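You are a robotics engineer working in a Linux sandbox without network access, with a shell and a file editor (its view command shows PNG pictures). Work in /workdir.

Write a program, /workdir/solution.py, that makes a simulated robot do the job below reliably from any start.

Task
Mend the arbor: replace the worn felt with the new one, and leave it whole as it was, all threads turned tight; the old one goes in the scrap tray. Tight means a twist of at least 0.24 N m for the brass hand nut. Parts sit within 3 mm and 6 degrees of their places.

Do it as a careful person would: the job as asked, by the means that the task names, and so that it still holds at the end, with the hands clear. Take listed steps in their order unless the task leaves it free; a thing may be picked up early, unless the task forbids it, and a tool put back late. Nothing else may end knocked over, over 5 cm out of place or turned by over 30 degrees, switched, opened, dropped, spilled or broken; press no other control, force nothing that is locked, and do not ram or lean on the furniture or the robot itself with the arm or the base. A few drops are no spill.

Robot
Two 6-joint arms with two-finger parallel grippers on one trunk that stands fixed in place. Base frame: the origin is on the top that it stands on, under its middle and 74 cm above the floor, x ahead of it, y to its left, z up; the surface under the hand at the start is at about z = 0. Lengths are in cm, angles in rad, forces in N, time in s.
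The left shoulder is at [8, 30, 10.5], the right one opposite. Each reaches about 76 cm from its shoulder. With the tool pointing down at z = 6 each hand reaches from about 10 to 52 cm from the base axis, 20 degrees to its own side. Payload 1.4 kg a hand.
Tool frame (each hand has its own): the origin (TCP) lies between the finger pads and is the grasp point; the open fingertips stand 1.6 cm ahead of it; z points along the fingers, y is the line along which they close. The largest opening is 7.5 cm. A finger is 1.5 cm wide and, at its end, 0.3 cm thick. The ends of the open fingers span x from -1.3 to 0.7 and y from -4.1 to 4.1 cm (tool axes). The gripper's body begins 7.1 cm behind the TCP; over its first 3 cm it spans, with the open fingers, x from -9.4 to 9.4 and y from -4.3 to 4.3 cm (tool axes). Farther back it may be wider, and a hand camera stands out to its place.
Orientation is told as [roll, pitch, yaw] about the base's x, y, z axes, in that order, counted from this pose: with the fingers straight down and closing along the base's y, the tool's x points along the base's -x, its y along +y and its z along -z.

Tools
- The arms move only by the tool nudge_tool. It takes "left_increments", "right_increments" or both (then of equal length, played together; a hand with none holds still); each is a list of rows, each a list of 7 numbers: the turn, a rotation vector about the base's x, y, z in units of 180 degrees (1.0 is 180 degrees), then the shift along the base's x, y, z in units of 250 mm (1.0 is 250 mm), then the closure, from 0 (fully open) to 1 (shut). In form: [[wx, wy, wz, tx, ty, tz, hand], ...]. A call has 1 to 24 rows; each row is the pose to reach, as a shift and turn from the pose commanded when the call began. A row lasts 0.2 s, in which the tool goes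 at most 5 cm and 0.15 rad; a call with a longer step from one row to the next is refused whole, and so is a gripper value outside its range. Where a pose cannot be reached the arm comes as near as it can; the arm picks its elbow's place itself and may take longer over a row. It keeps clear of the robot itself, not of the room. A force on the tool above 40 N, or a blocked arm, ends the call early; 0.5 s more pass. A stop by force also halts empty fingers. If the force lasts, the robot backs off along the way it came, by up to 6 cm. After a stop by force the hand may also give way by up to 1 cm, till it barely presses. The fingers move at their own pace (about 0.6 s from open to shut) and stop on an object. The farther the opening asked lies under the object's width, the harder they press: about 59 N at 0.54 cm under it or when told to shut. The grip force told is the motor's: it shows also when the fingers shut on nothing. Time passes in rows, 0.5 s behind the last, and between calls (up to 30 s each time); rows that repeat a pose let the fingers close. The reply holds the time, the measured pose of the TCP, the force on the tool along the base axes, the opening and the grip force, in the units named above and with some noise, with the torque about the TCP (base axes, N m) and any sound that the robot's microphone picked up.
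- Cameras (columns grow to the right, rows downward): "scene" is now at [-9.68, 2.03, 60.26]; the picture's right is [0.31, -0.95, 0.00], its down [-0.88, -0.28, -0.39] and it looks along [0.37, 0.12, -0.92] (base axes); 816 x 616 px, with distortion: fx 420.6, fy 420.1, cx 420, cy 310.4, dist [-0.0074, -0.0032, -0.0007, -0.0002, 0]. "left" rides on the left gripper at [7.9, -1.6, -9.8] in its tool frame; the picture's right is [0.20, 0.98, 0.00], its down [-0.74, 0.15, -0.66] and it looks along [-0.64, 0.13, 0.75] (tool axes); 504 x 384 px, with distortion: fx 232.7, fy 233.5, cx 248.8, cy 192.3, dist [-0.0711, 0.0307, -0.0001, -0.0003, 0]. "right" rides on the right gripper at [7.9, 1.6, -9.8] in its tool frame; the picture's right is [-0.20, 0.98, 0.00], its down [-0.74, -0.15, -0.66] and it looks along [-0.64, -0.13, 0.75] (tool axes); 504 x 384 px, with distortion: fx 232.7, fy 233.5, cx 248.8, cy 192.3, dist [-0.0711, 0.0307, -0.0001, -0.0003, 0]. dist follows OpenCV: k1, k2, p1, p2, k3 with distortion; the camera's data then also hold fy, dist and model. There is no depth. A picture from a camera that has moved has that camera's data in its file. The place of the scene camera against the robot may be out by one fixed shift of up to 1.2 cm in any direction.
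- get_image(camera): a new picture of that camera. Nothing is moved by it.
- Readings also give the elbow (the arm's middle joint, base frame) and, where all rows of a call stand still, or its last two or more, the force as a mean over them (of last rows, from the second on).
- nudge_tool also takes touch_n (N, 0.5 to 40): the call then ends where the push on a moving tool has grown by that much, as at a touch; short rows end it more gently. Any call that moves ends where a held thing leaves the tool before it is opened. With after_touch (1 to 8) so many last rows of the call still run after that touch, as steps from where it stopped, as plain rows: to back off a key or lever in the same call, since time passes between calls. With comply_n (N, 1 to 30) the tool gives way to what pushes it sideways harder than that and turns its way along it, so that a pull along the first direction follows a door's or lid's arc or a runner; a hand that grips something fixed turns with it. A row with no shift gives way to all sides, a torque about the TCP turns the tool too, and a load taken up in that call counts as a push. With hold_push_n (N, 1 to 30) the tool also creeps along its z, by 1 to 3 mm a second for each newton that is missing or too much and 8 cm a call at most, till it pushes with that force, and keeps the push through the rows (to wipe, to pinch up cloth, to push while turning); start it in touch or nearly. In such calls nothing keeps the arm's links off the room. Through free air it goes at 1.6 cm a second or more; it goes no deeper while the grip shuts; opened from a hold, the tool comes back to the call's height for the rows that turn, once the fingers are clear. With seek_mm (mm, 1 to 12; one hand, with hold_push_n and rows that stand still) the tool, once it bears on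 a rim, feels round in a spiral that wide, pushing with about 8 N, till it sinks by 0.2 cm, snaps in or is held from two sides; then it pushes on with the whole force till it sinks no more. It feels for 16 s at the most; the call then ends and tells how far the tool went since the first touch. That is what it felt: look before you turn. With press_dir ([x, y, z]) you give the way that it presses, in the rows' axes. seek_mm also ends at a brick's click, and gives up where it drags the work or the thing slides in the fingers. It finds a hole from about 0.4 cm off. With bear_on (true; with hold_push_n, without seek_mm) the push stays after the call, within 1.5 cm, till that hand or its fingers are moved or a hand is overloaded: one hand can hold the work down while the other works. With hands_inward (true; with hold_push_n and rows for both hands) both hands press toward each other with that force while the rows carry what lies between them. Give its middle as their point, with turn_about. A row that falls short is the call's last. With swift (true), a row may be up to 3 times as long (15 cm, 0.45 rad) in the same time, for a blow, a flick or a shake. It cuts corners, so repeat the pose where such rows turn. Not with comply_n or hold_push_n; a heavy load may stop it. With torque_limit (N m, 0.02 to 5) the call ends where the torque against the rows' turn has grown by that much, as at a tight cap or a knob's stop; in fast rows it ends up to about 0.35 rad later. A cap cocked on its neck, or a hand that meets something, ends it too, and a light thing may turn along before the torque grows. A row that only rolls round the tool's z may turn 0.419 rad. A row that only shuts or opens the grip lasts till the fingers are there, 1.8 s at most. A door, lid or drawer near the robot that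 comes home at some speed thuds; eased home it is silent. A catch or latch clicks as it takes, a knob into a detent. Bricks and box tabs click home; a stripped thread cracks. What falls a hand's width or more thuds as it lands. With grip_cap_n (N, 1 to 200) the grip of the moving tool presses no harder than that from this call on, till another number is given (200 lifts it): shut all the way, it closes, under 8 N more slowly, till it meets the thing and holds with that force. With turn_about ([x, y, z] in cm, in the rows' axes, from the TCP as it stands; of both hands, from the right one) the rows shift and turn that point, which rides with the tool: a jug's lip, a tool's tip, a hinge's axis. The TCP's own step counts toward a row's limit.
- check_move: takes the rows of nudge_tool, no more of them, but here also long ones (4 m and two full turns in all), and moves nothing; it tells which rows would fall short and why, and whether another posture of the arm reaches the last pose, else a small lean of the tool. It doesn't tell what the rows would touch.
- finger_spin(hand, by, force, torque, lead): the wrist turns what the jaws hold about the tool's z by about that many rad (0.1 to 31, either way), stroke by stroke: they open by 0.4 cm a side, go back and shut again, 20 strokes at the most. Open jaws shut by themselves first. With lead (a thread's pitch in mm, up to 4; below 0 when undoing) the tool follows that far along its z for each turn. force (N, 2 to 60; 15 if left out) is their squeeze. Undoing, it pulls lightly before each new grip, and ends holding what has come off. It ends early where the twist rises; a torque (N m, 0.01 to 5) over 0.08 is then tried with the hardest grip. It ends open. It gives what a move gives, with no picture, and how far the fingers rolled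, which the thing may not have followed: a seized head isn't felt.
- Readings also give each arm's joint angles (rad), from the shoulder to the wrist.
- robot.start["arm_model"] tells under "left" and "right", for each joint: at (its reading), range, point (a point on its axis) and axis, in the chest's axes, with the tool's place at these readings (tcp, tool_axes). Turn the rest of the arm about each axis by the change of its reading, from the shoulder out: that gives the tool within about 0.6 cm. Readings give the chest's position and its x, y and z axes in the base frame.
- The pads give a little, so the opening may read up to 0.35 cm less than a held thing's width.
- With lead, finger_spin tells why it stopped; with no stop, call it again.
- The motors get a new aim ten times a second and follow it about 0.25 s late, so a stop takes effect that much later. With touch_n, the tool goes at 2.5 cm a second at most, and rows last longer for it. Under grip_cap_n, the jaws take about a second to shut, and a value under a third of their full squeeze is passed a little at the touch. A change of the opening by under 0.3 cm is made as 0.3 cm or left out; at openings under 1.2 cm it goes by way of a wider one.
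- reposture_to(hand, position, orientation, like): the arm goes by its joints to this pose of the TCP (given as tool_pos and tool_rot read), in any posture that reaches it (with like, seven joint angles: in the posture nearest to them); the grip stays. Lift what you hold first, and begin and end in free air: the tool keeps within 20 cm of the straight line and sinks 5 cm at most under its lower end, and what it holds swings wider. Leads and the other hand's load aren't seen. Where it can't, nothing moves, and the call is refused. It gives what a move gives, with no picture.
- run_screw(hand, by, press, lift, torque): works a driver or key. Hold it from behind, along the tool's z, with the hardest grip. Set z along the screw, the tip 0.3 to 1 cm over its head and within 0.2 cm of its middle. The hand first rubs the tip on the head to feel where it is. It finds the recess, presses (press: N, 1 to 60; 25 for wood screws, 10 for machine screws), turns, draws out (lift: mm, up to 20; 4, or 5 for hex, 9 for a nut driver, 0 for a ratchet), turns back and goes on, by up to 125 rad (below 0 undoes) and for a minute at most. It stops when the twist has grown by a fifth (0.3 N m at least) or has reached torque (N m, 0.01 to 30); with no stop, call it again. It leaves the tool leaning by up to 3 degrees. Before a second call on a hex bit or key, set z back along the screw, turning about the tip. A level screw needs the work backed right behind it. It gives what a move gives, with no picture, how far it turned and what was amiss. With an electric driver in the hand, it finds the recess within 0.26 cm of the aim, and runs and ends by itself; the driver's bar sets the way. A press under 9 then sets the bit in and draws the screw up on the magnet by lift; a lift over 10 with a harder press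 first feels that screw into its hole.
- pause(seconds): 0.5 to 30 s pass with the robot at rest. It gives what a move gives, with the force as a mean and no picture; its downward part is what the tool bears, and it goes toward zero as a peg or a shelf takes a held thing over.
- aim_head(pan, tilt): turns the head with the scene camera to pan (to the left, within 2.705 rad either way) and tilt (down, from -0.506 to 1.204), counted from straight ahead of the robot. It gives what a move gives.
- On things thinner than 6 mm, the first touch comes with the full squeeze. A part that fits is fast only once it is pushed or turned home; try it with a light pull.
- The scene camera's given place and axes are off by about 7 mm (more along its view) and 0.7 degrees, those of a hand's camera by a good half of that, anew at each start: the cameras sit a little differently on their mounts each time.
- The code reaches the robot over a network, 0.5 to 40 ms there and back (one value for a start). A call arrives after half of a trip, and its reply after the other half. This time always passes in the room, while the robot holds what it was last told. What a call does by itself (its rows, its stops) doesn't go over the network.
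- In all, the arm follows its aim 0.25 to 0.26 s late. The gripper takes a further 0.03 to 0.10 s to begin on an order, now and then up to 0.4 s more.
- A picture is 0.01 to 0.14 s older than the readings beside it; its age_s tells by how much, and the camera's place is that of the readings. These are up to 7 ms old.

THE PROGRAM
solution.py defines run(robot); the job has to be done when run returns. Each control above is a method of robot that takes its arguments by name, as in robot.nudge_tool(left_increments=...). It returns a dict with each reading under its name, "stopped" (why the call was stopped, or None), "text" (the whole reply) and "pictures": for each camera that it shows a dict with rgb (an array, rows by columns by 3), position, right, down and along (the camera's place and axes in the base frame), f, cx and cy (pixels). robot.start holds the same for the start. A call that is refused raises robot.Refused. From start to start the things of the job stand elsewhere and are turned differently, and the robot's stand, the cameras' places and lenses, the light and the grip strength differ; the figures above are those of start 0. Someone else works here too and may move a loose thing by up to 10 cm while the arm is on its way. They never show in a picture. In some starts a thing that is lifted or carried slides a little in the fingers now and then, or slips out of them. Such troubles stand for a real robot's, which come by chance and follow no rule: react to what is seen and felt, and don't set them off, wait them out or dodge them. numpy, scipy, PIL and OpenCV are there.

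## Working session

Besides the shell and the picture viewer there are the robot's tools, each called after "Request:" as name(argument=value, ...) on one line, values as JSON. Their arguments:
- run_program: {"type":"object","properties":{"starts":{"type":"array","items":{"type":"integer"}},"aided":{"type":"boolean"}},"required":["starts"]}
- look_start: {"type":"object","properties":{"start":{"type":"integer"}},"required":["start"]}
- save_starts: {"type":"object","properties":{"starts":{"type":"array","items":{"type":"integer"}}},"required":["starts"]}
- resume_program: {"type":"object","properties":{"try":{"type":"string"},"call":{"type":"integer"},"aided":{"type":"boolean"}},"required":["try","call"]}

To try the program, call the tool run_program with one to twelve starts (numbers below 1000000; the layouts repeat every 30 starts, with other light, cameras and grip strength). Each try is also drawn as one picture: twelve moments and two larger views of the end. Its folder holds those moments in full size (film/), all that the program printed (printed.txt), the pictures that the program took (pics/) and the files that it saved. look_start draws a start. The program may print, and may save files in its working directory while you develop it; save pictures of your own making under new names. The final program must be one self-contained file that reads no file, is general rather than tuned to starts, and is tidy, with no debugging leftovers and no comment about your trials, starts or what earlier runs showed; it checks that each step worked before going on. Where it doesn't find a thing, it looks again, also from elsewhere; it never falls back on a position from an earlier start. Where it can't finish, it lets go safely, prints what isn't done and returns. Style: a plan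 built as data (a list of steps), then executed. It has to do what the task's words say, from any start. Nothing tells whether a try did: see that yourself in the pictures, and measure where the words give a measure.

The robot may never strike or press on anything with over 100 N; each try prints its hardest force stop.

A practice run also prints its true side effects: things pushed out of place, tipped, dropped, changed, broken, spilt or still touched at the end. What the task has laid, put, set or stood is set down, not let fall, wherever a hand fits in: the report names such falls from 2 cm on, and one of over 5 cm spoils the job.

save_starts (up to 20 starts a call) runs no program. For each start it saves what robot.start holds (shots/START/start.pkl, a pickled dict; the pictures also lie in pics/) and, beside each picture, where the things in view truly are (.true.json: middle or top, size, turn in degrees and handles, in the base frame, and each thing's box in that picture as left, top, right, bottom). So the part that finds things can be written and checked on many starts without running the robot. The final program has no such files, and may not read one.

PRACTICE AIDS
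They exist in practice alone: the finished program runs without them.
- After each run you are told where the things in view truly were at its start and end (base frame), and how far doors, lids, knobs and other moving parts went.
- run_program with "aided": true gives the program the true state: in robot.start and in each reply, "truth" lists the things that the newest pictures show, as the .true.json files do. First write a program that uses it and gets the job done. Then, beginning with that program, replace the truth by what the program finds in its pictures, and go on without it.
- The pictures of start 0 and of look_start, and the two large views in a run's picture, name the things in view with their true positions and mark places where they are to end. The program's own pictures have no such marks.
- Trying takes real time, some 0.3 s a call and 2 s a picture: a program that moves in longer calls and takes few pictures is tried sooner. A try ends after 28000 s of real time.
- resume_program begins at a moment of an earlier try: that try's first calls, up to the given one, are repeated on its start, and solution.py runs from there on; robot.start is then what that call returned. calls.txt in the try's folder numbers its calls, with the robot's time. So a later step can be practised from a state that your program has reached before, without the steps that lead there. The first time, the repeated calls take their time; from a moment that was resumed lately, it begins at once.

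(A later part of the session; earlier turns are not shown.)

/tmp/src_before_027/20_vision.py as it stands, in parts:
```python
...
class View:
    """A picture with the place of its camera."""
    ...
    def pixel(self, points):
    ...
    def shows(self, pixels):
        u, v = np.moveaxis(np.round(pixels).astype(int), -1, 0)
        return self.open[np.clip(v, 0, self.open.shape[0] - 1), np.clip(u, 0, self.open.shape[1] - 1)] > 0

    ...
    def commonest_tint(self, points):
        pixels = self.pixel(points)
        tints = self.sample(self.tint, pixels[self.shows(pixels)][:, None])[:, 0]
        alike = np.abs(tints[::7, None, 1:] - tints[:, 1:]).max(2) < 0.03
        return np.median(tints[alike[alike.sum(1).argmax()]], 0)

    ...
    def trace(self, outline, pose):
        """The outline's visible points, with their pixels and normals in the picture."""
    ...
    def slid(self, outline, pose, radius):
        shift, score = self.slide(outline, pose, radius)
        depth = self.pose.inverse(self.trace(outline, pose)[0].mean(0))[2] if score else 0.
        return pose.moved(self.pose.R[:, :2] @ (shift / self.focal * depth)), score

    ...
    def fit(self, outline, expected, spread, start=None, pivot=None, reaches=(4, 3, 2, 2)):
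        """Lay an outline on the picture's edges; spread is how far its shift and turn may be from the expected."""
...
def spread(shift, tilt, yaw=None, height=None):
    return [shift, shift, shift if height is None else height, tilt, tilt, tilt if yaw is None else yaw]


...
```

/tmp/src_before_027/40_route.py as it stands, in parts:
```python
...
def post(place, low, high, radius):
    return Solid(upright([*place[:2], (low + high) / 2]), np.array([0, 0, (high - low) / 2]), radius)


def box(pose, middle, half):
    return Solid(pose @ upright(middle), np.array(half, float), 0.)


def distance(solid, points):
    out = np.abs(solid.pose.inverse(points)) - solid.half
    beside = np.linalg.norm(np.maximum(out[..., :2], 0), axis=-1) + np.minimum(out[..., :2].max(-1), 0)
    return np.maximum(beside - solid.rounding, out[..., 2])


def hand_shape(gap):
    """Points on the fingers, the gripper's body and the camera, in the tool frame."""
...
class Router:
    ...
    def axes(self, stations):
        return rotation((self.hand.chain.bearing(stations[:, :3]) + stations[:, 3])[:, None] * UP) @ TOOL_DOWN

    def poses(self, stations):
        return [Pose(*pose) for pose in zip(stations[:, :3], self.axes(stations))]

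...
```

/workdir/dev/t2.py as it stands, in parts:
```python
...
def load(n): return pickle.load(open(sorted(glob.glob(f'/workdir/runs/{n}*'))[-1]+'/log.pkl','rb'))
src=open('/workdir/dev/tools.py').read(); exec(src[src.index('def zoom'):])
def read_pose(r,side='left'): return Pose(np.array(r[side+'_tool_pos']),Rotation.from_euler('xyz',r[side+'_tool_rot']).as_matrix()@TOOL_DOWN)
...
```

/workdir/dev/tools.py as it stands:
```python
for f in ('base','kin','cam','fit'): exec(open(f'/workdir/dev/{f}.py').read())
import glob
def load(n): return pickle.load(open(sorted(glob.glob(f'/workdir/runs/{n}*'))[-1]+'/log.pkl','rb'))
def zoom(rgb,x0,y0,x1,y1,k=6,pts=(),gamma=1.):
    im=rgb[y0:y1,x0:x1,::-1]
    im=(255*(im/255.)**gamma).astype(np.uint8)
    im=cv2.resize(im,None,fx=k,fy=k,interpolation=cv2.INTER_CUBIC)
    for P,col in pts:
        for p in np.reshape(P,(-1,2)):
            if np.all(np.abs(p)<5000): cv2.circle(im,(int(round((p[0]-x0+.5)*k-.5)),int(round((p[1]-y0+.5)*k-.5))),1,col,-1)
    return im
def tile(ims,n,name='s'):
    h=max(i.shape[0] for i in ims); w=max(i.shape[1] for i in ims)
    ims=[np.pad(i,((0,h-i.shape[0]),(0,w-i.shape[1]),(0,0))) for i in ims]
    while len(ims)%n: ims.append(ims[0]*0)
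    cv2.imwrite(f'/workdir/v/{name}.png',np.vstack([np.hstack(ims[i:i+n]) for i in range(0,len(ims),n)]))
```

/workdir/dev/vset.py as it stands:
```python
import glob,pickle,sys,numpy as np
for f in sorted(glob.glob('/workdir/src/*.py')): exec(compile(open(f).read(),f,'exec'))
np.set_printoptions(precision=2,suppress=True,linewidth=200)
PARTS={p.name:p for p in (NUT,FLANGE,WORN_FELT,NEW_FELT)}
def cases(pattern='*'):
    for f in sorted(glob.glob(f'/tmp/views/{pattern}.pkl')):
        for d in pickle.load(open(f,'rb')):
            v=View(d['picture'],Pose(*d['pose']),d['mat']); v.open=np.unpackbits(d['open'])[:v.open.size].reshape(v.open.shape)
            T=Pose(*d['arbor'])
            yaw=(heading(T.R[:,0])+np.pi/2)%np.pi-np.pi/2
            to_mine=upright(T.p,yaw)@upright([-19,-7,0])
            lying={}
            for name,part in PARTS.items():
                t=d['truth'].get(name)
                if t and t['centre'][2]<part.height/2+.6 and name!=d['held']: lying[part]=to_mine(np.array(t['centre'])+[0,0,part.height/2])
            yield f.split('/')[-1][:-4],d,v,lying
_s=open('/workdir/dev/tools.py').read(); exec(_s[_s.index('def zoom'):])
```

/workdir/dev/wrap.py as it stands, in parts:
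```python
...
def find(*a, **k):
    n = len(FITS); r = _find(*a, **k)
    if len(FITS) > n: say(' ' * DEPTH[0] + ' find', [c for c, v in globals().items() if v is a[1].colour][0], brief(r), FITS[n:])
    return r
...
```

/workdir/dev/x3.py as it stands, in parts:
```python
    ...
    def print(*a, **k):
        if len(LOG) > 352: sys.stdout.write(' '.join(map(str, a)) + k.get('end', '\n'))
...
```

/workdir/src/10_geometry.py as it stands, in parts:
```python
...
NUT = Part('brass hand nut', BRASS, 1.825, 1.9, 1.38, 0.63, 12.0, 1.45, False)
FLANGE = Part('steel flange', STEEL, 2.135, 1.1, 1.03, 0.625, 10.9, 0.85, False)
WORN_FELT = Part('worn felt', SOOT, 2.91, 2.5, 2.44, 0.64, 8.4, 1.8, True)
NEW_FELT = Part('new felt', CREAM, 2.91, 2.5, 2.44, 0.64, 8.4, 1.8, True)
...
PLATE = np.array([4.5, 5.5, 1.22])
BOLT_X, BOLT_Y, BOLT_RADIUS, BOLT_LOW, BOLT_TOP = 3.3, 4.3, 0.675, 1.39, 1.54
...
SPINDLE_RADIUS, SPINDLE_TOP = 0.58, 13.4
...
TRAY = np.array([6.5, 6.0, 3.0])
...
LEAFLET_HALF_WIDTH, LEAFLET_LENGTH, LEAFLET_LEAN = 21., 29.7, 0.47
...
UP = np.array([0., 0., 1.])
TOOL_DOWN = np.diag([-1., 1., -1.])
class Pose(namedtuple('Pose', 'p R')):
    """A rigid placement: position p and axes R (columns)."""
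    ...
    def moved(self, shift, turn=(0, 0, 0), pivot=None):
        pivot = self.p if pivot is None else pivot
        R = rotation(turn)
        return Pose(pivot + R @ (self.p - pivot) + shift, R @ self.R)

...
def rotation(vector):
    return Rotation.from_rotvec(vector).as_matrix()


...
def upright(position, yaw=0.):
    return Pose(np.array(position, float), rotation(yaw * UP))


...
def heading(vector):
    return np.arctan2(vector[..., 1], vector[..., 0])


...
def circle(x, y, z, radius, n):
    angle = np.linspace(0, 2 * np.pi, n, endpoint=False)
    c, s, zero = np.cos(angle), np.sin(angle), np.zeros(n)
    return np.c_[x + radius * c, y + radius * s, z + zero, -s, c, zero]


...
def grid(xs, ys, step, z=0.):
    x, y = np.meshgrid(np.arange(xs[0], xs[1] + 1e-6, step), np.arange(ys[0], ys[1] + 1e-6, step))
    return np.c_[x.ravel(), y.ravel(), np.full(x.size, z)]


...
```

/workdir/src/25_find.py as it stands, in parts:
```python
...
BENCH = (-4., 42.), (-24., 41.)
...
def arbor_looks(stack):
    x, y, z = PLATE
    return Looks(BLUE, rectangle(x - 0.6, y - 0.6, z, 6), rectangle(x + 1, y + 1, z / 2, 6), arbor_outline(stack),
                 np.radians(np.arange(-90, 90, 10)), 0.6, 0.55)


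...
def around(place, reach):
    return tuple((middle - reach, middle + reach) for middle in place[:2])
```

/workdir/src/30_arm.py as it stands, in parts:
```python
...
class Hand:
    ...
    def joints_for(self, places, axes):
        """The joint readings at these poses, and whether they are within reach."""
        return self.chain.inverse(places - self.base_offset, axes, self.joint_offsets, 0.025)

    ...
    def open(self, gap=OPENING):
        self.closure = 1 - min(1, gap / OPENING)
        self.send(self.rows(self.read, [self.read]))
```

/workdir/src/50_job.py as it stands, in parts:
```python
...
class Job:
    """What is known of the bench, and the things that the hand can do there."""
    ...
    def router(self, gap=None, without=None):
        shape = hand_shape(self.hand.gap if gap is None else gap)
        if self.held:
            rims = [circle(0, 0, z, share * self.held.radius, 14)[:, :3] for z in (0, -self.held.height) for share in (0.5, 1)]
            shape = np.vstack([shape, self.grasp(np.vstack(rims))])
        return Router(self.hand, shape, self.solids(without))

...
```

View /workdir/v/a.png

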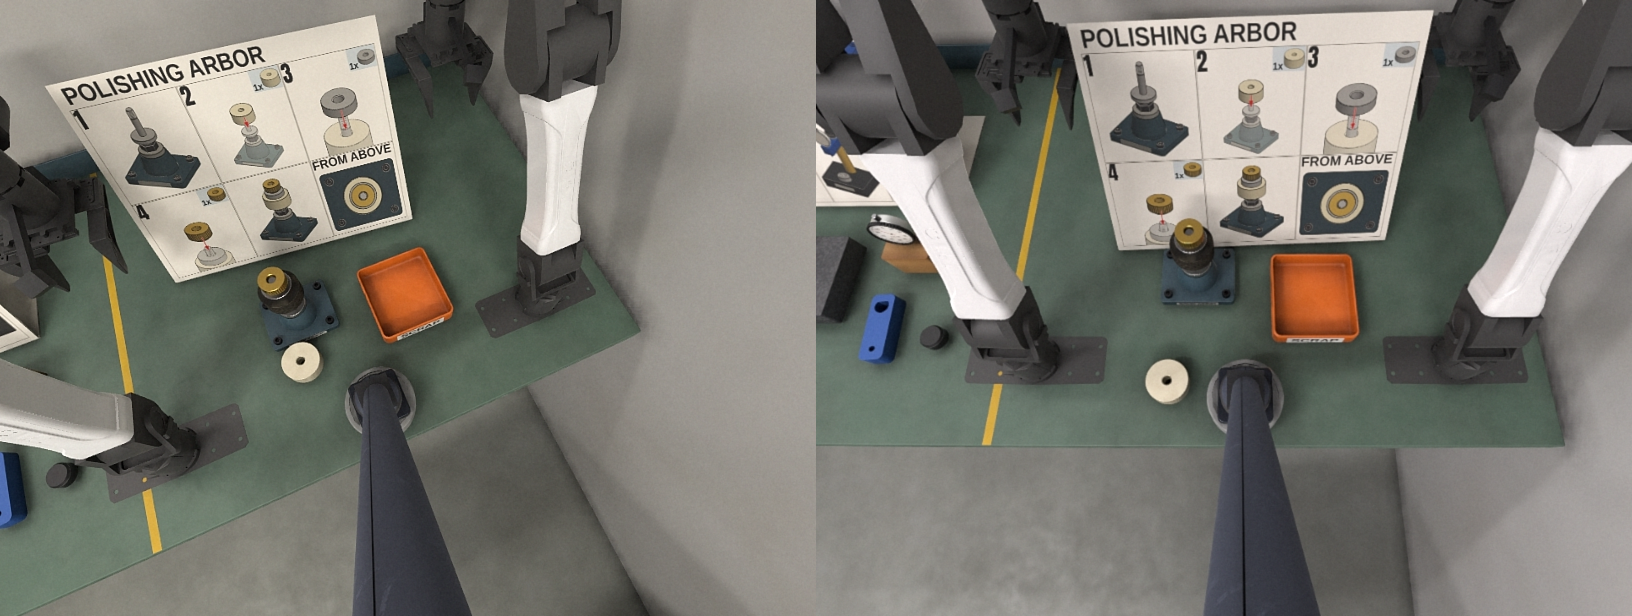

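```bash
cd /workdir; cat > /tmp/c.py <<'E'
exec(open('/workdir/dev/vset.py').read())
C=[]
for run_,d,v,lying in cases():
    if d['cam']!='left': continue
    T=Pose(*d['arbor']); yaw=(heading(T.R[:,0])+np.pi/2)%np.pi-np.pi/2; M=upright(T.p,yaw)@upright([-19,-7,0])
    pts=M(np.vstack([circle(0,0,z,4,8)[:,:3] for z in (0,4,8,12)]))
    px=v.pixel(pts); inside=((px>0)&(px<[504,384])).all(1).mean()
    C.append((inside+v.shows(px).mean(),run_,d['n'],v,M))
C.sort(key=lambda c:-c[0]); ims=[]; seen=set()
for s,run_,n,v,M in C:
    key=tuple((v.pose.p/5).round())
    if key in seen: continue
    seen.add(key); print(run_,n,s,v.pose.p)
    P=[(v.pixel(M(circle(0,0,z,r,60)[:,:3])),c) for z,r,c in ((0,5.7,(0,0,255)),(8,5.7,(0,0,255)),(8,3.5,(0,255,0)),(14,3.5,(0,255,0)))]
    c=np.clip(v.pixel(M([0,0,5.])),[125,95],[504-125,384-95]).astype(int)
    ims.append(zoom(v.rgb,c[0]-125,c[1]-95,c[0]+125,c[1]+95,2,P,.6))
    if len(ims)==6: break
tile(ims,3,'a')
E
python3 /tmp/c.py; python3 - <<'E'
import json,glob
for s in range(30):
    T=json.load(open(glob.glob(f'/workdir/shots/{s}/pics/000_scene.true.json')[0]))
    T=T if isinstance(T,list) else T.get('things',T)
    print(s,[t['centre'][:2] for t in T if t['name']=='new felt'],[(t['centre'][:2],t['yaw']) for t in T if t['name']=='leaflet' and t['centre'][1]<50],end=' | ')
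E
```

```text
027_start10 13 1.90625 [24.98 11.53 26.15]
036_start11 392 1.90625 [21.43 15.16 23.01]
036_start16 12 1.875 [24.39 12.77 26.57]
036_start13 115 1.71875 [ 9.89 18.2  17.86]
036_start14 169 1.6875 [ 9.27 17.44 17.12]
036_start16 118 1.6875 [14.42 16.57 17.32]
0 [[18.1, 21.3]] [([38.0, -5.1], -81.0)] | 1 [[16.3, 22.6]] [([43.0, -1.9], -83.0)] | 2 [[25.6, 18.8]] [([45.6, 4.5], -90.0)] | 3 [[13.0, 14.7]] [([45.7, 3.1], -90.0)] | 4 [[19.2, 21.1]] [([40.4, 1.3], -100.0)] | 5 [[24.2, 28.2]] [([40.3, 3.7], -93.0)] | 6 [[26.2, 25.4]] [([45.1, 4.1], -86.0)] | 7 [[26.5, 2.5]] [([44.1, 16.0], -89.0)] | 8 [[11.8, 13.5]] [([41.5, 5.6], -82.0)] | 9 [[23.9, 21.9]] [([42.4, 17.3], -83.0)] | 10 [[22.2, 28.3]] [([38.7, 0.5], -89.0)] | 11 [[18.7, 18.3]] [([45.0, 14.6], -82.0)] | 12 [[26.2, -0.5]] [([45.6, 6.7], -94.0)] | 13 [[10.9, 8.8]] [([40.4, 2.6], -96.0)] | 14 [[9.5, 15.0]] [([37.5, 4.6], -78.0)] | 15 [[24.6, 24.1]] [([45.0, 10.8], -98.0)] | 16 [[20.2, 22.0]] [([45.4, 15.7], -72.0)] | 17 [[22.9, 29.7]] [([37.7, -2.5], -80.0)] | 18 [[17.6, 19.5]] [([43.7, 18.0], -76.0)] | 19 [[2.6, 10.6]] [([34.1, -0.9], -88.0)] | 20 [[9.9, 10.1]] [([42.3, 9.7], -86.0)] | 21 [[8.8, 10.5]] [([39.0, 3.4], -82.0)] | 22 [[1.0, 15.0]] [([45.2, 15.1], -94.0)] | 23 [[19.3, 20.7]] [([45.1, 16.5], -110.0)] | 24 [[28.4, 18.0]] [([44.2, -1.3], -90.0)] | 25 [[16.8, 24.5]] [([35.6, -0.9], -96.0)] | 26 [[18.9, 23.4]] [([38.4, 3.8], -99.0)] | 27 [[10.1, 12.6]] [([45.2, 5.1], -89.0)] | 28 [[16.2, 18.3]] [([38.0, 2.7], -89.0)] | 29 [[10.0, 12.0]] [([41.5, 10.4], -94.0)] | 
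```

View /workdir/v/a.png

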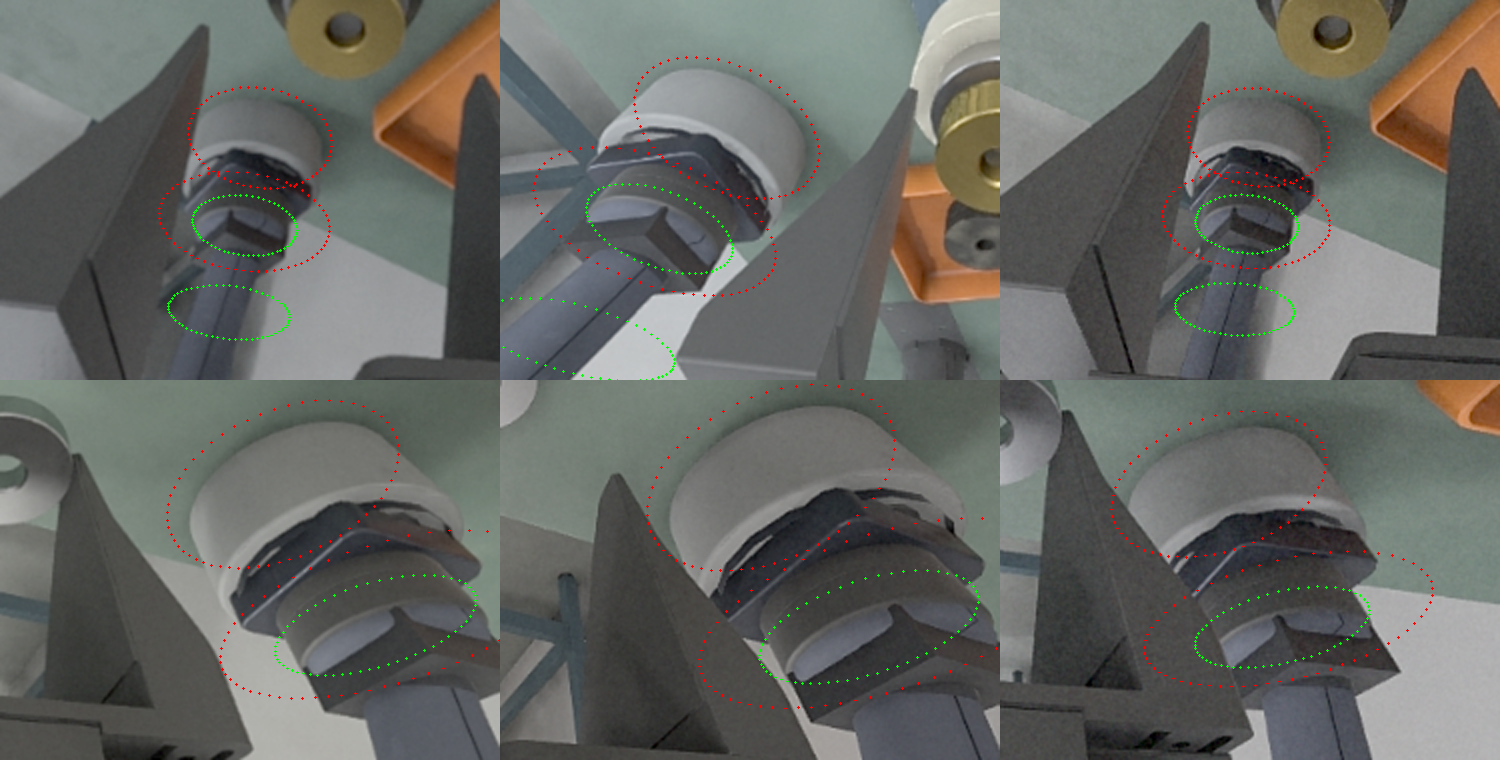

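```bash
cd /workdir; cat > /tmp/c.py <<'E'
exec(open('/workdir/dev/vset.py').read())
ims=[]
def add(pic,rep,side='left'):
    v=View(pic); v.pose=v.pose.moved(np.array([0.3,1.2,0]))
    T=Pose(np.array(rep[side+'_tool_pos']),Rotation.from_euler('xyz',rep[side+'_tool_rot']).as_matrix()@TOOL_DOWN)
    S=hand_shape(rep[side+'_finger_gap']); px=v.pixel(T(S)); c=np.clip(v.pixel(T([0,0,-5.])),[100,75],[716,541]).astype(int)
    ims.append(zoom(v.rgb,c[0]-100,c[1]-75,c[0]+100,c[1]+75,3,[(px[:84],(0,0,255)),(px[84:126],(0,255,0)),(px[126:],(255,255,0))],.55)); print(rep[side+'_tool_pos'],rep[side+'_tool_rot'])
for r,ks in (('036_start2',(118,)),('036_start19',(0,)),('036_start13',(0,)),('036_start17',(0,))):
    L=pickle.load(open(f'/workdir/runs/{r}/log.pkl','rb'))
    for k in ks:
        rep=L[k][2]; q=k
        while 'left_tool_pos' not in L[q][2]: q-=1
        add(rep['pictures']['scene'],L[q][2])
tile(ims,2,'a')
E
python3 /tmp/c.py
```

```text
[29.89, -1.23, 7.87] [0.03, 0.007, -2.18]
[39.73, 29.71, 11.49] [-0.002, 0.023, 0.0]
[30.58, 29.78, 12.55] [-0.002, 0.016, 0.0]
[39.79, 29.68, 12.39] [-0.004, 0.021, 0.0]
```

View /workdir/v/a.png

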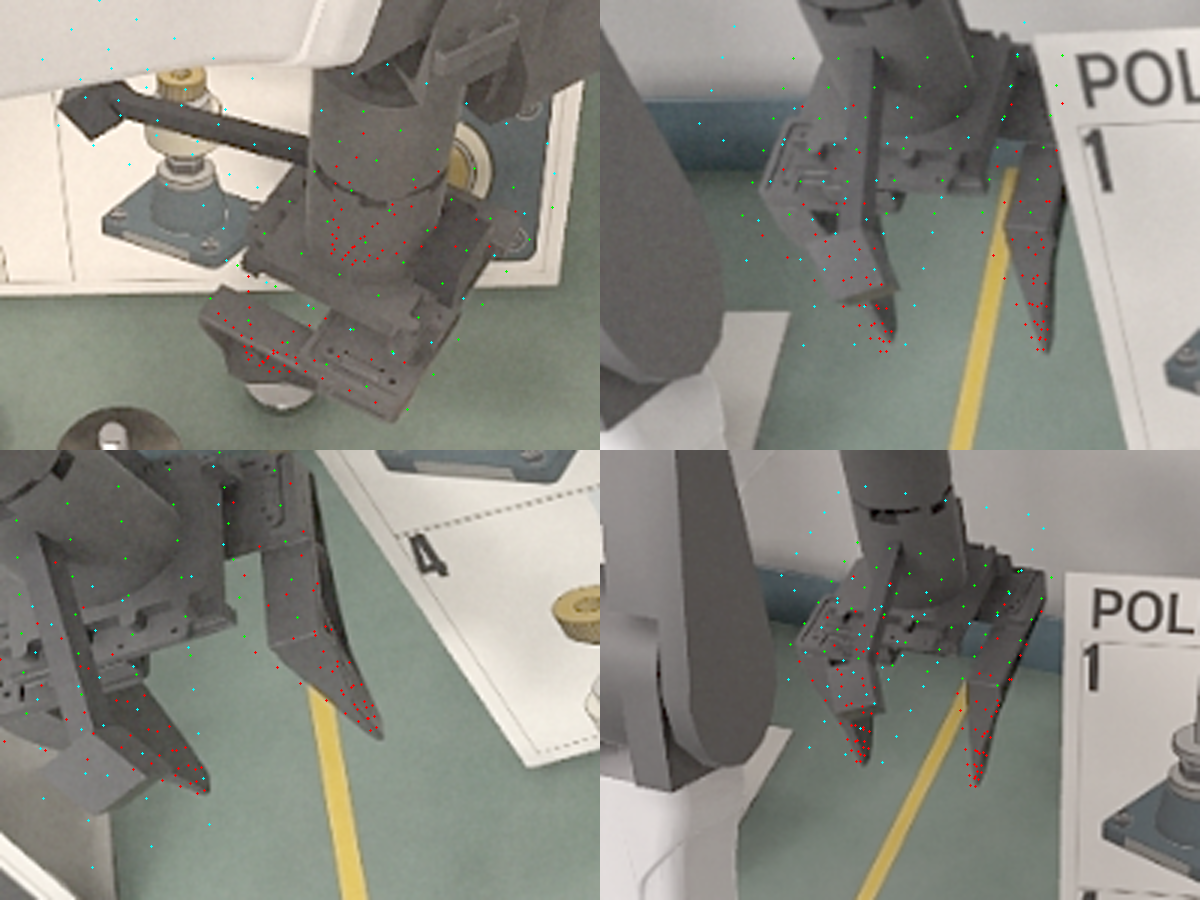

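```bash
cd /workdir; cat > dev/geo.py <<'E'
# offline geometry: a Job with true places
import glob,pickle,json,sys,time,numpy as np
for f in sorted(glob.glob('/workdir/src/*.py')): exec(compile(open(f).read(),f,'exec'))
np.set_printoptions(precision=2,suppress=True,linewidth=220)
class Fake:
    def __init__(s,k): s.start=pickle.load(open(f'/workdir/shots/{k}/start.pkl','rb'))
    def check_move(s,**k): return {'text':''}
def layout(k):
    T=json.load(open(f'/workdir/shots/{k}/pics/000_scene.true.json')); T=T if isinstance(T,list) else T.get('things',T)
    job=Job(Fake(k)); job.arbor=upright([19,7,0]); job.tray=upright([15,-10,0])
    l=[t for t in T if t['name']=='leaflet' and t['centre'][1]<50][0]
    job.leaflet=upright([*l['centre'][:2],0],np.radians(l['yaw']+90))@upright([-9.1,0,0])
    felt=np.array([*[t for t in T if t['name']=='new felt'][0]['centre'][:2],2.5])
    job.loose={NEW_FELT:felt}; job.bare_mat=grid(*BENCH,1.5)
    return job
def put_hand(job,st):
    job.hand.read=job.router().poses(np.array([st],float))[0]
E
cat > /tmp/e.py <<'E'
exec(open('/workdir/dev/geo.py').read())
def solids(self, without=None):
    x, y, z = TRAY
    solids = [box(self.arbor, [0, 0, BOLT_TOP / 2], [*PLATE[:2], BOLT_TOP / 2])]
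    solids+= [post(self.arbor.p,0,t,r) for t,r in ((3,2.6),(NEW_FELT.seat,2.25),(SPINDLE_TOP,.8))]
    solids+= [post([0,0],0,t,r) for t,r in ((6,5.),(10.3,3.7),(60,2.2))]
    solids+= [post(self.hand.chain.points[0], 0, 20, 6.),
              box(self.leaflet.moved(0, LEAFLET_LEAN * self.leaflet.R[:, 1]), [6, 0, LEAFLET_LENGTH / 2 - 3],
                  [7, LEAFLET_HALF_WIDTH + 0.5, LEAFLET_LENGTH / 2 + 3])]
    for side in (-1, 1):
        solids += [box(self.tray, [side * x, 0, z / 2], [0.4, y, z / 2]), box(self.tray, [0, side * y, z / 2], [x, 0.4, z / 2])]
    return solids
Job.solids=solids
rolls=np.linspace(-1.95,1.95,40)
for k in range(30):
    job=layout(k); job.stack={}; R=job.router(); out=[]
    for lean in (0,-.2,.2,-.4,.4):
        best=(-9,0,0)
        for depth in (1.8,.9):
            st=np.array([[*job.loose[NEW_FELT]+(1.6-depth)*UP,r] for r in rolls])
            A=R.axes(st)@rotation([0,lean,0]); room=9
            for dz in (0,2,4,6):
                pts=st[:,None,:3]+dz*UP+R.shape@A.transpose(0,2,1)
                room=np.minimum(room,np.min([distance(s,pts).min(1) for s in R.solids],0))
            ok=job.hand.joints_for(st[:,:3],A)[1]; room=np.where(ok,room,-9)
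            best=max(best,(room.max().round(1),rolls[room.argmax()].round(1),depth))
        out.append('%4.1f@%4.1f/%.1f'%best)
    print(k,job.loose[NEW_FELT][:2],*out)
E
python3 /tmp/e.py; grep -h -o 'survey.*\|find PAPER.*' runs/036_start17/trace.txt
```

```text
0 [18.1 21.3]  3.3@ 1.0/1.8  3.2@ 0.7/0.9  3.8@ 1.1/1.8  2.6@ 1.5/1.8  4.1@ 1.2/1.8
1 [16.3 22.6]  2.5@ 0.7/1.8  1.5@ 0.6/1.8  3.3@ 0.8/1.8  0.4@ 0.6/1.8  3.1@ 0.8/1.8
2 [25.6 18.8]  3.6@ 2.0/0.9  3.4@-1.6/1.8  5.2@ 2.0/0.9  5.0@-1.4/1.8  4.5@ 2.0/0.9
3 [13.  14.7]  0.7@-2.0/1.8  0.9@-2.0/0.9  0.4@-2.0/1.8  2.3@ 0.6/0.9  0.4@-2.0/0.9
4 [19.2 21.1]  4.3@ 1.0/0.9  4.0@ 0.8/0.9  4.4@ 1.1/0.9  3.6@-1.6/1.8  4.5@ 1.3/0.9
5 [24.2 28.2]  4.5@ 2.0/0.9  4.5@ 1.8/0.9  4.3@ 2.0/0.9  4.4@-1.0/0.9  4.2@ 2.0/0.9
6 [26.2 25.4]  3.9@-2.0/0.9  4.1@-2.0/0.9  3.8@-2.0/0.9  5.0@ 0.6/0.9  3.6@-1.6/0.9
7 [26.5  2.5]  2.3@ 1.0/1.8  2.3@ 1.0/0.9  0.9@ 1.0/0.9  1.9@ 1.0/1.8  0.2@-1.6/0.9
8 [11.8 13.5]  2.3@-2.0/1.8  2.3@-2.0/0.9  1.9@-2.0/1.8  2.7@ 0.6/1.8  1.7@-2.0/1.8
9 [23.9 21.9]  4.0@-1.6/0.9  4.4@-1.6/0.9  3.1@ 2.0/0.9  4.2@ 1.0/0.9  2.0@ 2.0/0.9
10 [22.2 28.3]  5.0@ 0.8/0.9  4.9@ 0.7/0.9  5.0@ 1.0/0.9  4.0@-1.6/1.8  5.0@ 1.0/0.9
11 [18.7 18.3]  2.6@ 1.6/1.8  2.6@-0.8/0.9  2.6@ 1.6/1.8  3.4@-1.0/0.9  3.2@ 2.0/1.8
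12 [26.2 -0.5]  2.7@ 0.7/0.9  2.6@ 0.8/0.9  1.6@ 1.0/0.9  2.5@ 0.8/0.9  0.8@-0.2/0.9
13 [10.9  8.8]  0.8@-1.2/1.8  1.6@-1.4/1.8  0.4@-2.0/0.9  1.5@-1.4/1.8 -0.1@-0.1/0.9
14 [ 9.5 15. ]  3.0@-1.6/0.9  3.0@-1.6/1.8  2.8@-1.8/1.8  3.0@-1.6/1.8  2.8@-1.8/1.8
15 [24.6 24.1]  6.1@-1.4/0.9  6.9@-1.4/1.8  6.9@ 1.6/1.8  7.2@-1.6/1.8  6.9@ 1.7/1.8
16 [20.2 22. ]  4.7@ 1.0/1.8  4.3@ 0.8/1.8  4.5@ 0.8/0.9  3.9@-1.6/1.8  3.0@ 1.8/0.9
17 [22.9 29.7]  6.1@ 0.8/1.8  5.3@ 0.7/1.8  6.7@ 0.8/1.8  4.5@-1.6/1.8  7.2@ 0.8/1.8
18 [17.6 19.5]  3.3@ 1.5/1.8  3.3@ 1.5/1.8  3.3@ 1.4/1.8  3.2@ 1.5/0.9  3.4@ 1.5/1.8
19 [ 2.6 10.6]  1.2@ 2.0/0.9  0.9@-1.6/0.9  1.5@ 2.0/1.8  1.2@ 0.3/1.8  1.4@-2.0/1.8
20 [ 9.9 10.1]  1.1@-1.0/1.8  2.0@-1.2/0.9  0.7@-1.8/0.9  2.5@ 1.2/0.9  0.6@-2.0/0.9
21 [ 8.8 10.5]  1.1@-1.8/0.9  2.1@ 1.1/0.9  1.3@-2.0/1.8  2.5@-1.4/0.9  1.1@-2.0/0.9
22 [ 1. 15.]  3.6@-1.2/1.8  3.5@ 1.6/1.8  3.7@-1.4/1.8  3.5@ 1.5/1.8  4.1@-1.4/1.8
23 [19.3 20.7]  4.0@ 1.2/0.9  3.8@ 1.0/0.9  4.4@ 1.2/0.9  3.9@-1.6/0.9  4.4@ 1.4/1.8
24 [28.4 18. ]  2.7@-1.8/0.9  3.1@-2.0/0.9  2.0@ 1.8/0.9  3.9@ 0.6/0.9  2.0@ 2.0/0.9
25 [16.8 24.5]  2.1@ 0.7/1.8  1.2@ 0.6/1.8  2.7@ 0.8/0.9 -0.1@ 0.6/1.8  2.3@ 1.0/1.8
26 [18.9 23.4]  3.9@ 0.8/1.8  3.2@ 0.7/1.8  3.5@ 1.0/0.9  2.2@-1.6/1.8  3.2@ 1.3/0.9
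27 [10.1 12.6]  2.8@-2.0/0.9  2.8@-1.8/1.8  2.6@-2.0/1.8  3.1@ 1.0/1.8  2.6@-2.0/1.8
28 [16.2 18.3]  2.6@ 1.8/1.8  2.7@ 1.7/0.9  2.6@ 1.7/1.8  2.5@ 1.7/0.9  2.3@ 1.8/0.9
29 [10. 12.]  2.4@-1.8/0.9  2.1@-1.4/0.9  2.1@-2.0/1.8  3.0@ 1.0/1.8  2.1@-2.0/1.8
find PAPER [28.52 -5.67  0.72] tilt[ 0.5 -0.4] [(0.72, 120), (0.53, 120), (0.32, 120), (0.22, 120)]
```

```bash
cd /workdir; python3 - <<'E'
import pickle,glob
for f in sorted(glob.glob('runs/02[67]*/log.pkl')+glob.glob('runs/036*/log.pkl')):
    L=pickle.load(open(f,'rb')); last={}; out=[]
    for n,(name,kw,r) in enumerate(L):
        for t in r.get('truth',[]):
            k=t['name']
            if k=='leaflet' and t['centre'][1]>50: continue
            if k not in ('new felt','leaflet','scrap tray','brass hand nut','steel flange','worn felt'): continue
            c=t['centre']; p=last.get(k)
            if p and abs(p[1][2]-c[2])<.15 and (c[2]<2 or k=='leaflet') and max(abs(p[1][0]-c[0]),abs(p[1][1]-c[1]))>.45: out.append((k,p,(n,c)))
            last[k]=(n,c)
    if out: print(f,out)
E
cat > /tmp/e2.py <<'E'
exec(open('/tmp/e.py').read().split('rolls=np')[0])
rolls=np.linspace(-1.95,1.95,27); rng=np.random.default_rng(1); res=[]
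for k in range(30):
    job=layout(k); job.stack={}; R=job.router(); n=0
    while n<8:
        a=rng.uniform(0,7); p=job.loose[NEW_FELT]+rng.uniform(4,10)*np.array([np.cos(a),np.sin(a),0])
        if min(distance(s,p*[1,1,.2]) for s in R.solids)<3.5 or (abs(p[0]-6)<7 and abs(p[1]-30)<13.5) or np.all(np.abs(p[:2]-[15,-10])<7): continue
        n+=1; out=[]
        for lean in (0,-.35,.35):
            best=-9
            for depth in (1.8,.9):
                st=np.array([[*p+(1.6-depth)*UP,r] for r in rolls])
                A=R.axes(st)@rotation([0,lean,0]); room=9
                for dz in (0,3,6):
                    pts=st[:,None,:3]+dz*UP+R.shape@A.transpose(0,2,1)
                    room=np.minimum(room,np.min([distance(s,pts).min(1) for s in R.solids],0))
                ok=job.hand.joints_for(st[:,:3],A)[1]; best=max(best,np.where(ok,room,-9).max())
            out.append(best)
        res.append([k,*p[:2],*out])
res=np.array(res); print(len(res),'upright<.4',(res[:,3]<.4).mean(),'any<.4',(res[:,3:].max(1)<.4).mean()); print(res[res[:,3]<.4].round(1))
E
python3 /tmp/e2.py
```

```text
runs/027_start1/log.pkl [('new felt', (136, [16.3, 22.6, 1.3]), (137, [16.9, 27.6, 1.3])), ('new felt', (138, [16.9, 27.6, 1.3]), (139, [17.2, 30.5, 1.3]))]
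runs/027_start4/log.pkl [('new felt', (136, [19.2, 21.1, 1.3]), (137, [26.6, 18.3, 1.3]))]
runs/036_start12/log.pkl [('worn felt', (128, [15.5, -10.0, 1.7]), (129, [16.0, -9.7, 1.7]))]
runs/036_start14/log.pkl [('leaflet', (2, [37.5, 4.6, 13.3]), (3, [37.5, 3.0, 13.3]))]
240 upright<.4 0.03333333333333333 any<.4 0.0125
[[ 0.  21.  16.4  0.3  1.   0.6]
 [11.  15.2 27.1  0.3 -2.   0.4]
 [13.   7.8  5.1  0.2  0.6 -0.1]
 [14.  10.5  7.8  0.3  1.7 -0. ]
 [17.  26.5 21.5  0.4 -0.5  1.1]
 [25.  22.  16.5  0.2  1.7  0.5]
 [27.   7.6  4.9  0.2  0.2 -0.1]
 [27.   3.9  7.7  0.4 -0.1  0.2]]
```

```bash
cd /workdir; head -14 runs/036_start14/trace.txt | cut -c1-200; python3 - <<'E'
import pickle,numpy as np,cv2
L=pickle.load(open('runs/036_start14/log.pkl','rb'))
print(L[0][2]['left_tool_pos'],L[0][2]['left_elbow'])
for k in (2,3,4):
    n,kw,r=L[k]; print(k,n,np.array(kw.get('left_increments',[[0]*7]))[:, 2:6].round(2).tolist(),[ (t['centre'],t['yaw']) for t in r['truth'] if t['name']=='leaflet'], list(r.get('pictures',{})))
ims=[L[0][2]['pictures']['scene']['rgb'],cv2.resize(L[0][2]['pictures']['left']['rgb'],(808,616))]
cv2.imwrite('v/a.png',np.hstack(ims)[...,::-1])
E
```

```text
 #1 pic scene [('new f', [9.5, 15.0, 1.3], 0), ('steel', [19.0, 7.0, 11.5], 0), ('brass', [19.0, 7.0, 12.9], 0), ('worn ', [19.0, 7.0, 9.7], 0)]
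 find BLUE [19.94  6.91 -0.31] tilt[ 0.1 -0. ] [(0.86, 429), (0.22, 421), (0.24, 419), (0.25, 438)]
 find ORANGE [16.04 -9.95 -0.01] tilt[0.3 0.1] [(0.75, 96), (0.71, 96), (0.67, 96), (0.56, 96)]
 find PAPER [29.92  2.6   0.17] tilt[ 0.4 -0.4] [(0.68, 99), (0.6, 97), (0.29, 117), (0.22, 77)]
 find CREAM [10.44 14.89  2.29] tilt[-0.2  0. ] [(0.9, 124), (0.28, 47)]
 #2 t3 n1 d [0. 0. 0.] w0.00 -> [39.85 29.94 12.79] yaw-0.002 F [0.1, 0.2, 0.8] Mz -0.02 gap 7.51
travel (17.87,10.34,16.80,0)
  #3 t9 n24 d [-20.85 -16.96   3.86] w-0.79 -> [18.91 13.07 16.71] yaw-0.791 F [-1.7, 2.5, -3.5] Mz 0.05 gap 7.51
  #4 t10 n2 d [-1.13 -2.64  0.15] w-0.23 -> [17.76 10.35 16.84] yaw-1.019 F [-1.4, 3.1, -1.8] Mz 0.03 gap 7.51
 #5 pic left
 #6 pic left
travel (19.94,6.91,16.80,1.40)
  #7 t14 n14 d [ 1.13 -3.13  0.34] w1.36 -> [18.95  7.19 17.25] yaw0.323 F [-3.6, 3.4, -2.9] Mz -0.08 gap 7.51
 #8 pic left
[39.85, 29.94, 12.79] [19.6, 30.01, 34.21]
2 nudge_tool [[0.0, 0.0, 0.0, 0.0]] [([37.5, 4.6, 13.3], -78.0), ([41.9, 68.0, 13.3], -90.0)] []
3 nudge_tool [[0.03, -0.05, 0.01, 0.01], [0.07, -0.1, 0.01, 0.02], [0.1, -0.16, 0.02, 0.03], [0.13, -0.21, 0.02, 0.04], [0.17, -0.26, 0.03, 0.06], [0.2, -0.31, 0.04, 0.07], [0.24, -0.36, 0.04, 0.08], [0.27, -0.41, 0.05, 0.09], [0.31, -0.47, 0.06, 0.1], [0.34, -0.52, 0.06, 0.11], [0.3, -0.54, 0.01, 0.11], [0.26, -0.56, -0.04, 0.12], [0.22, -0.59, -0.1, 0.12], [0.18, -0.61, -0.15, 0.12], [0.13, -0.63, -0.2, 0.13], [0.09, -0.65, -0.26, 0.13], [0.04, -0.68, -0.31, 0.13], [-0.0, -0.7, -0.36, 0.14], [-0.04, -0.72, -0.41, 0.14], [-0.09, -0.74, -0.47, 0.14], [-0.13, -0.77, -0.52, 0.15], [-0.17, -0.79, -0.57, 0.15], [-0.21, -0.81, -0.63, 0.15], [-0.25, -0.83, -0.68, 0.15]] [([37.5, 3.0, 13.3], -78.0)] []
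4 nudge_tool [[-0.04, -0.02, -0.05, 0.0], [-0.07, -0.05, -0.11, 0.01]] [([37.5, 3.0, 13.3], -78.0)] []
```

View /workdir/v/a.png

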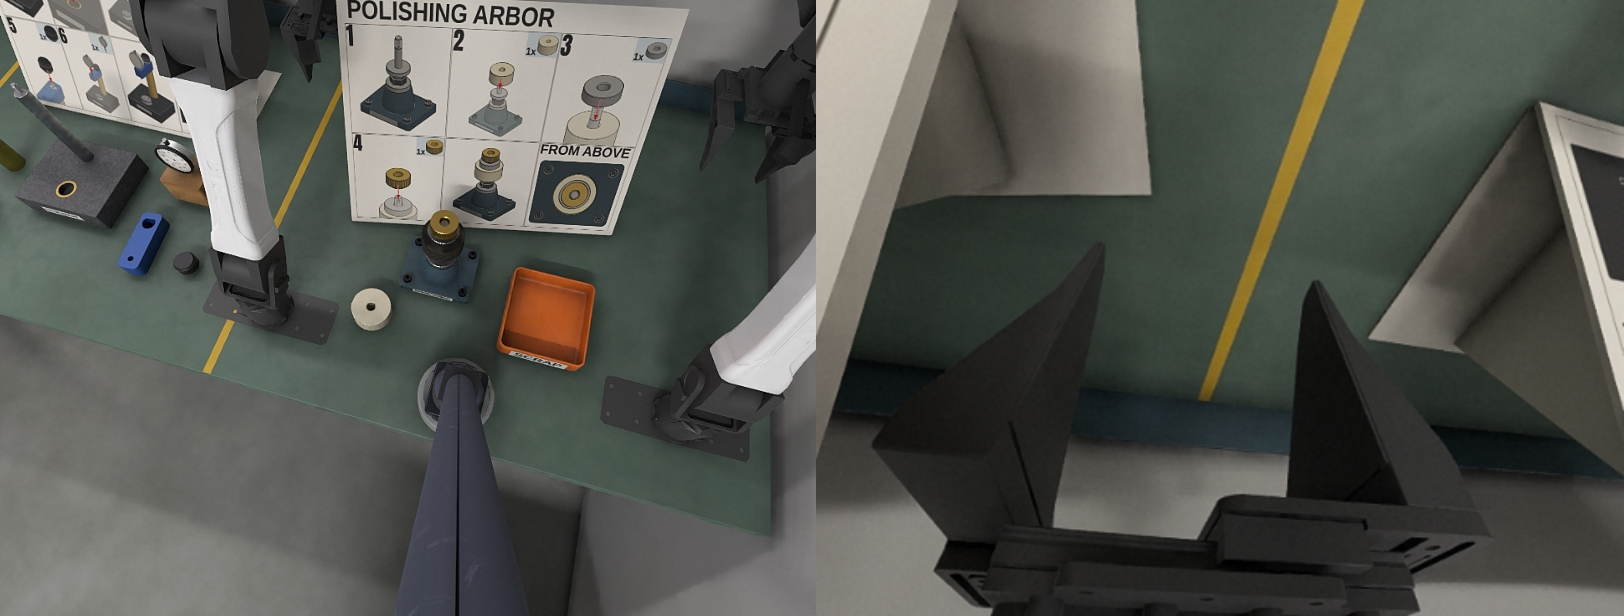

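```bash
cd /workdir; cat dev/t2.py | head -30; cat > /tmp/f.py <<'E'
import glob,pickle,json,numpy as np
for f in sorted(glob.glob('/workdir/src/*.py')): exec(compile(open(f).read(),f,'exec'))
np.set_printoptions(precision=2,suppress=True,linewidth=200)
_s=open('/workdir/dev/tools.py').read(); exec(_s[_s.index('def zoom'):])
ims=[]; D=[]
for k in range(40):
    S=pickle.load(open(f'/workdir/shots/{k}/start.pkl','rb')); v=View(S['pictures']['scene']); v.mat=v.commonest_tint(grid((0,28),(-20,28),.7))
    stack={p:p.seat+p.height for p in (WORN_FELT,FLANGE,NUT)}
    a=find(v,arbor_looks(stack),around([19,7],3))
    o=lambda eye: (lambda c: c[c[:,0]>-3.5])(circle(0,0,4.0,5.0,64))
    g=upright([0,0,0]); fit=v.fit(o,g,spread(1.5,.002,height=.5),v.slid(o,g,18)[0])
    print(k,fit.pose.p,round(fit.support,2),a.p-[19,7,0],a.p-[19,7,0]-fit.pose.p); D.append(a.p-[19,7,0]-fit.pose.p)
    if k<8:
        c=v.pixel(fit.pose([0,0,4.])).astype(int); ims.append(zoom(v.rgb,c[0]-60,c[1]-60,c[0]+60,c[1]+60,3,[(v.trace(o,fit.pose)[1],(0,0,255))],.7))
print(np.mean(D,0),np.std(D,0)); tile(ims,4,'a')
E
python3 /tmp/f.py
```

```text
import sys,glob,pickle,json,time
for f in sorted(glob.glob('/workdir/src/[1-8]*.py')): exec(open(f).read())
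np.set_printoptions(precision=2, suppress=True, linewidth=170)
def load(n): return pickle.load(open(sorted(glob.glob(f'/workdir/runs/{n}*'))[-1]+'/log.pkl','rb'))
src=open('/workdir/dev/tools.py').read(); exec(src[src.index('def zoom'):])
def read_pose(r,side='left'): return Pose(np.array(r[side+'_tool_pos']),Rotation.from_euler('xyz',r[side+'_tool_rot']).as_matrix()@TOOL_DOWN)
def shot(s):
    st=pickle.load(open(f'/workdir/shots/{s}/start.pkl','rb'))
    T={}
    for cam in ('right','left','scene'):
        for t in json.load(open(f'/workdir/shots/{s}/pics/000_{cam}.true.json'))['things']:
            if t['name']=='leaflet' and t['centre'][1]>45: continue
            T[t['name']]=t
    return st,T
0 [-0.34 -0.09  0.23] 0.85 [-0.35  0.07  0.02] [-0.01  0.16 -0.21]
1 [-0.25 -0.71 -0.55] 0.87 [-0.29 -0.72 -1.09] [-0.04 -0.01 -0.54]
2 [-0.95 -0.83  0.42] 0.94 [-0.92 -0.86  0.06] [ 0.03 -0.03 -0.37]
3 [-1.51 -0.8  -0.11] 0.96 [-1.63 -0.76 -0.48] [-0.12  0.04 -0.36]
4 [ 0.3  -0.76 -0.63] 0.98 [ 0.29 -0.9  -0.87] [-0.01 -0.14 -0.24]
5 [-0.21  1.41  0.28] 0.91 [-0.19  1.35 -0.1 ] [ 0.02 -0.06 -0.38]
6 [ 0.36 -0.49 -0.02] 0.91 [ 0.44 -0.58 -0.31] [ 0.08 -0.1  -0.29]
7 [ 0.81 -0.64 -0.47] 0.94 [ 0.82 -0.67 -0.77] [ 0.01 -0.03 -0.3 ]
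8 [-0.69 -0.62  0.23] 0.94 [-0.58 -0.69  0.01] [ 0.11 -0.06 -0.22]
9 [ 0.78  0.8  -0.15] 0.94 [ 0.86  0.71 -0.69] [ 0.08 -0.09 -0.54]
10 [ 0.31 -0.38  0.3 ] 0.91 [ 0.3  -0.39 -0.25] [-0.01 -0.02 -0.55]
11 [ 1.26  0.29 -0.37] 0.87 [ 1.23  0.21 -0.95] [-0.03 -0.08 -0.59]
12 [-1.53  0.97 -0.4 ] 0.98 [-1.67  0.99 -0.82] [-0.14  0.02 -0.42]
13 [-0.45 -0.84 -0.34] 0.98 [-0.41 -0.97 -0.82] [ 0.04 -0.13 -0.48]
14 [ 0.96 -0.05 -0.04] 0.91 [ 0.94 -0.08 -0.31] [-0.02 -0.04 -0.26]
15 [-0.17 -0.13  0.06] 0.94 [-0.24 -0.3  -0.43] [-0.07 -0.17 -0.49]
16 [-0.98  0.82 -0.35] 0.91 [-1.09  0.79 -0.77] [-0.11 -0.03 -0.42]
17 [-0.02 -1.41  0.04] 0.94 [ 0.   -1.42 -0.41] [ 0.02 -0.02 -0.45]
18 [ 1.01 -0.02 -0.27] 0.87 [ 1.06 -0.1  -0.69] [ 0.05 -0.08 -0.41]
19 [ 0.06 -1.21 -0.19] 0.91 [ 0.11 -1.39 -0.54] [ 0.05 -0.19 -0.35]
20 [-0.73  1.6  -0.29] 0.66 [-0.97  1.15  1.08] [-0.24 -0.44  1.37]
21 [0.79 0.68 0.43] 0.7 [0.68 0.98 0.82] [-0.11  0.3   0.39]
22 [ 0.88 -0.68  0.33] 1.0 [ 0.96 -0.61 -0.06] [ 0.08  0.08 -0.39]
23 [ 0.42  0.9  -0.78] 0.72 [ 0.43  0.88 -1.42] [ 0.02 -0.02 -0.64]
24 [-0.7   1.75 -0.37] 0.96 [-0.79  1.92 -0.65] [-0.09  0.17 -0.28]
25 [ 0.98 -0.28 -0.06] 0.85 [ 1.01 -0.18 -0.51] [ 0.03  0.1  -0.45]
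26 [-0.95 -0.71 -0.03] 0.96 [-0.95 -0.7  -0.43] [-0.01  0.01 -0.41]
27 [-0.12  0.91 -0.03] 0.87 [-0.02  0.82 -0.33] [ 0.1  -0.09 -0.3 ]
28 [-1.49  1.2   0.52] 0.96 [-1.39  1.03  0.13] [ 0.1  -0.17 -0.4 ]
29 [-2.01 -1.11 -0.11] 0.94 [-2.04 -1.2  -0.65] [-0.04 -0.08 -0.54]
30 [ 0.14 -0.48 -0.34] 0.89 [ 0.07 -0.65 -0.82] [-0.07 -0.18 -0.48]
31 [ 0.71 -0.56  0.4 ] 0.94 [ 0.91 -0.88  0.03] [ 0.21 -0.32 -0.37]
32 [1.32 0.01 0.45] 0.83 [ 1.41 -0.15  0.33] [ 0.09 -0.16 -0.13]
33 [-0.38  1.73 -0.54] 0.96 [-0.52  1.72 -0.78] [-0.14 -0.01 -0.23]
34 [ 0.88 -1.68 -0.05] 0.85 [ 1.03 -1.73 -0.29] [ 0.15 -0.04 -0.24]
35 [-0.12  2.11 -0.04] 0.94 [-0.05  1.98 -0.48] [ 0.07 -0.13 -0.44]
36 [-1.87 -0.14 -0.32] 0.94 [-1.97 -0.04 -0.61] [-0.1   0.1  -0.28]
37 [-1.24 -1.05  0.73] 0.91 [-1.22 -0.86  0.34] [ 0.01  0.19 -0.4 ]
38 [ 0.79  0.35 -0.63] 0.89 [ 0.7   0.34 -1.13] [-0.09 -0.02 -0.5 ]
39 [ 0.4  -0.96 -0.32] 0.96 [ 0.13 -0.87 -0.77] [-0.27  0.09 -0.45]
[-0.01 -0.04 -0.33] [0.1  0.13 0.32]
```

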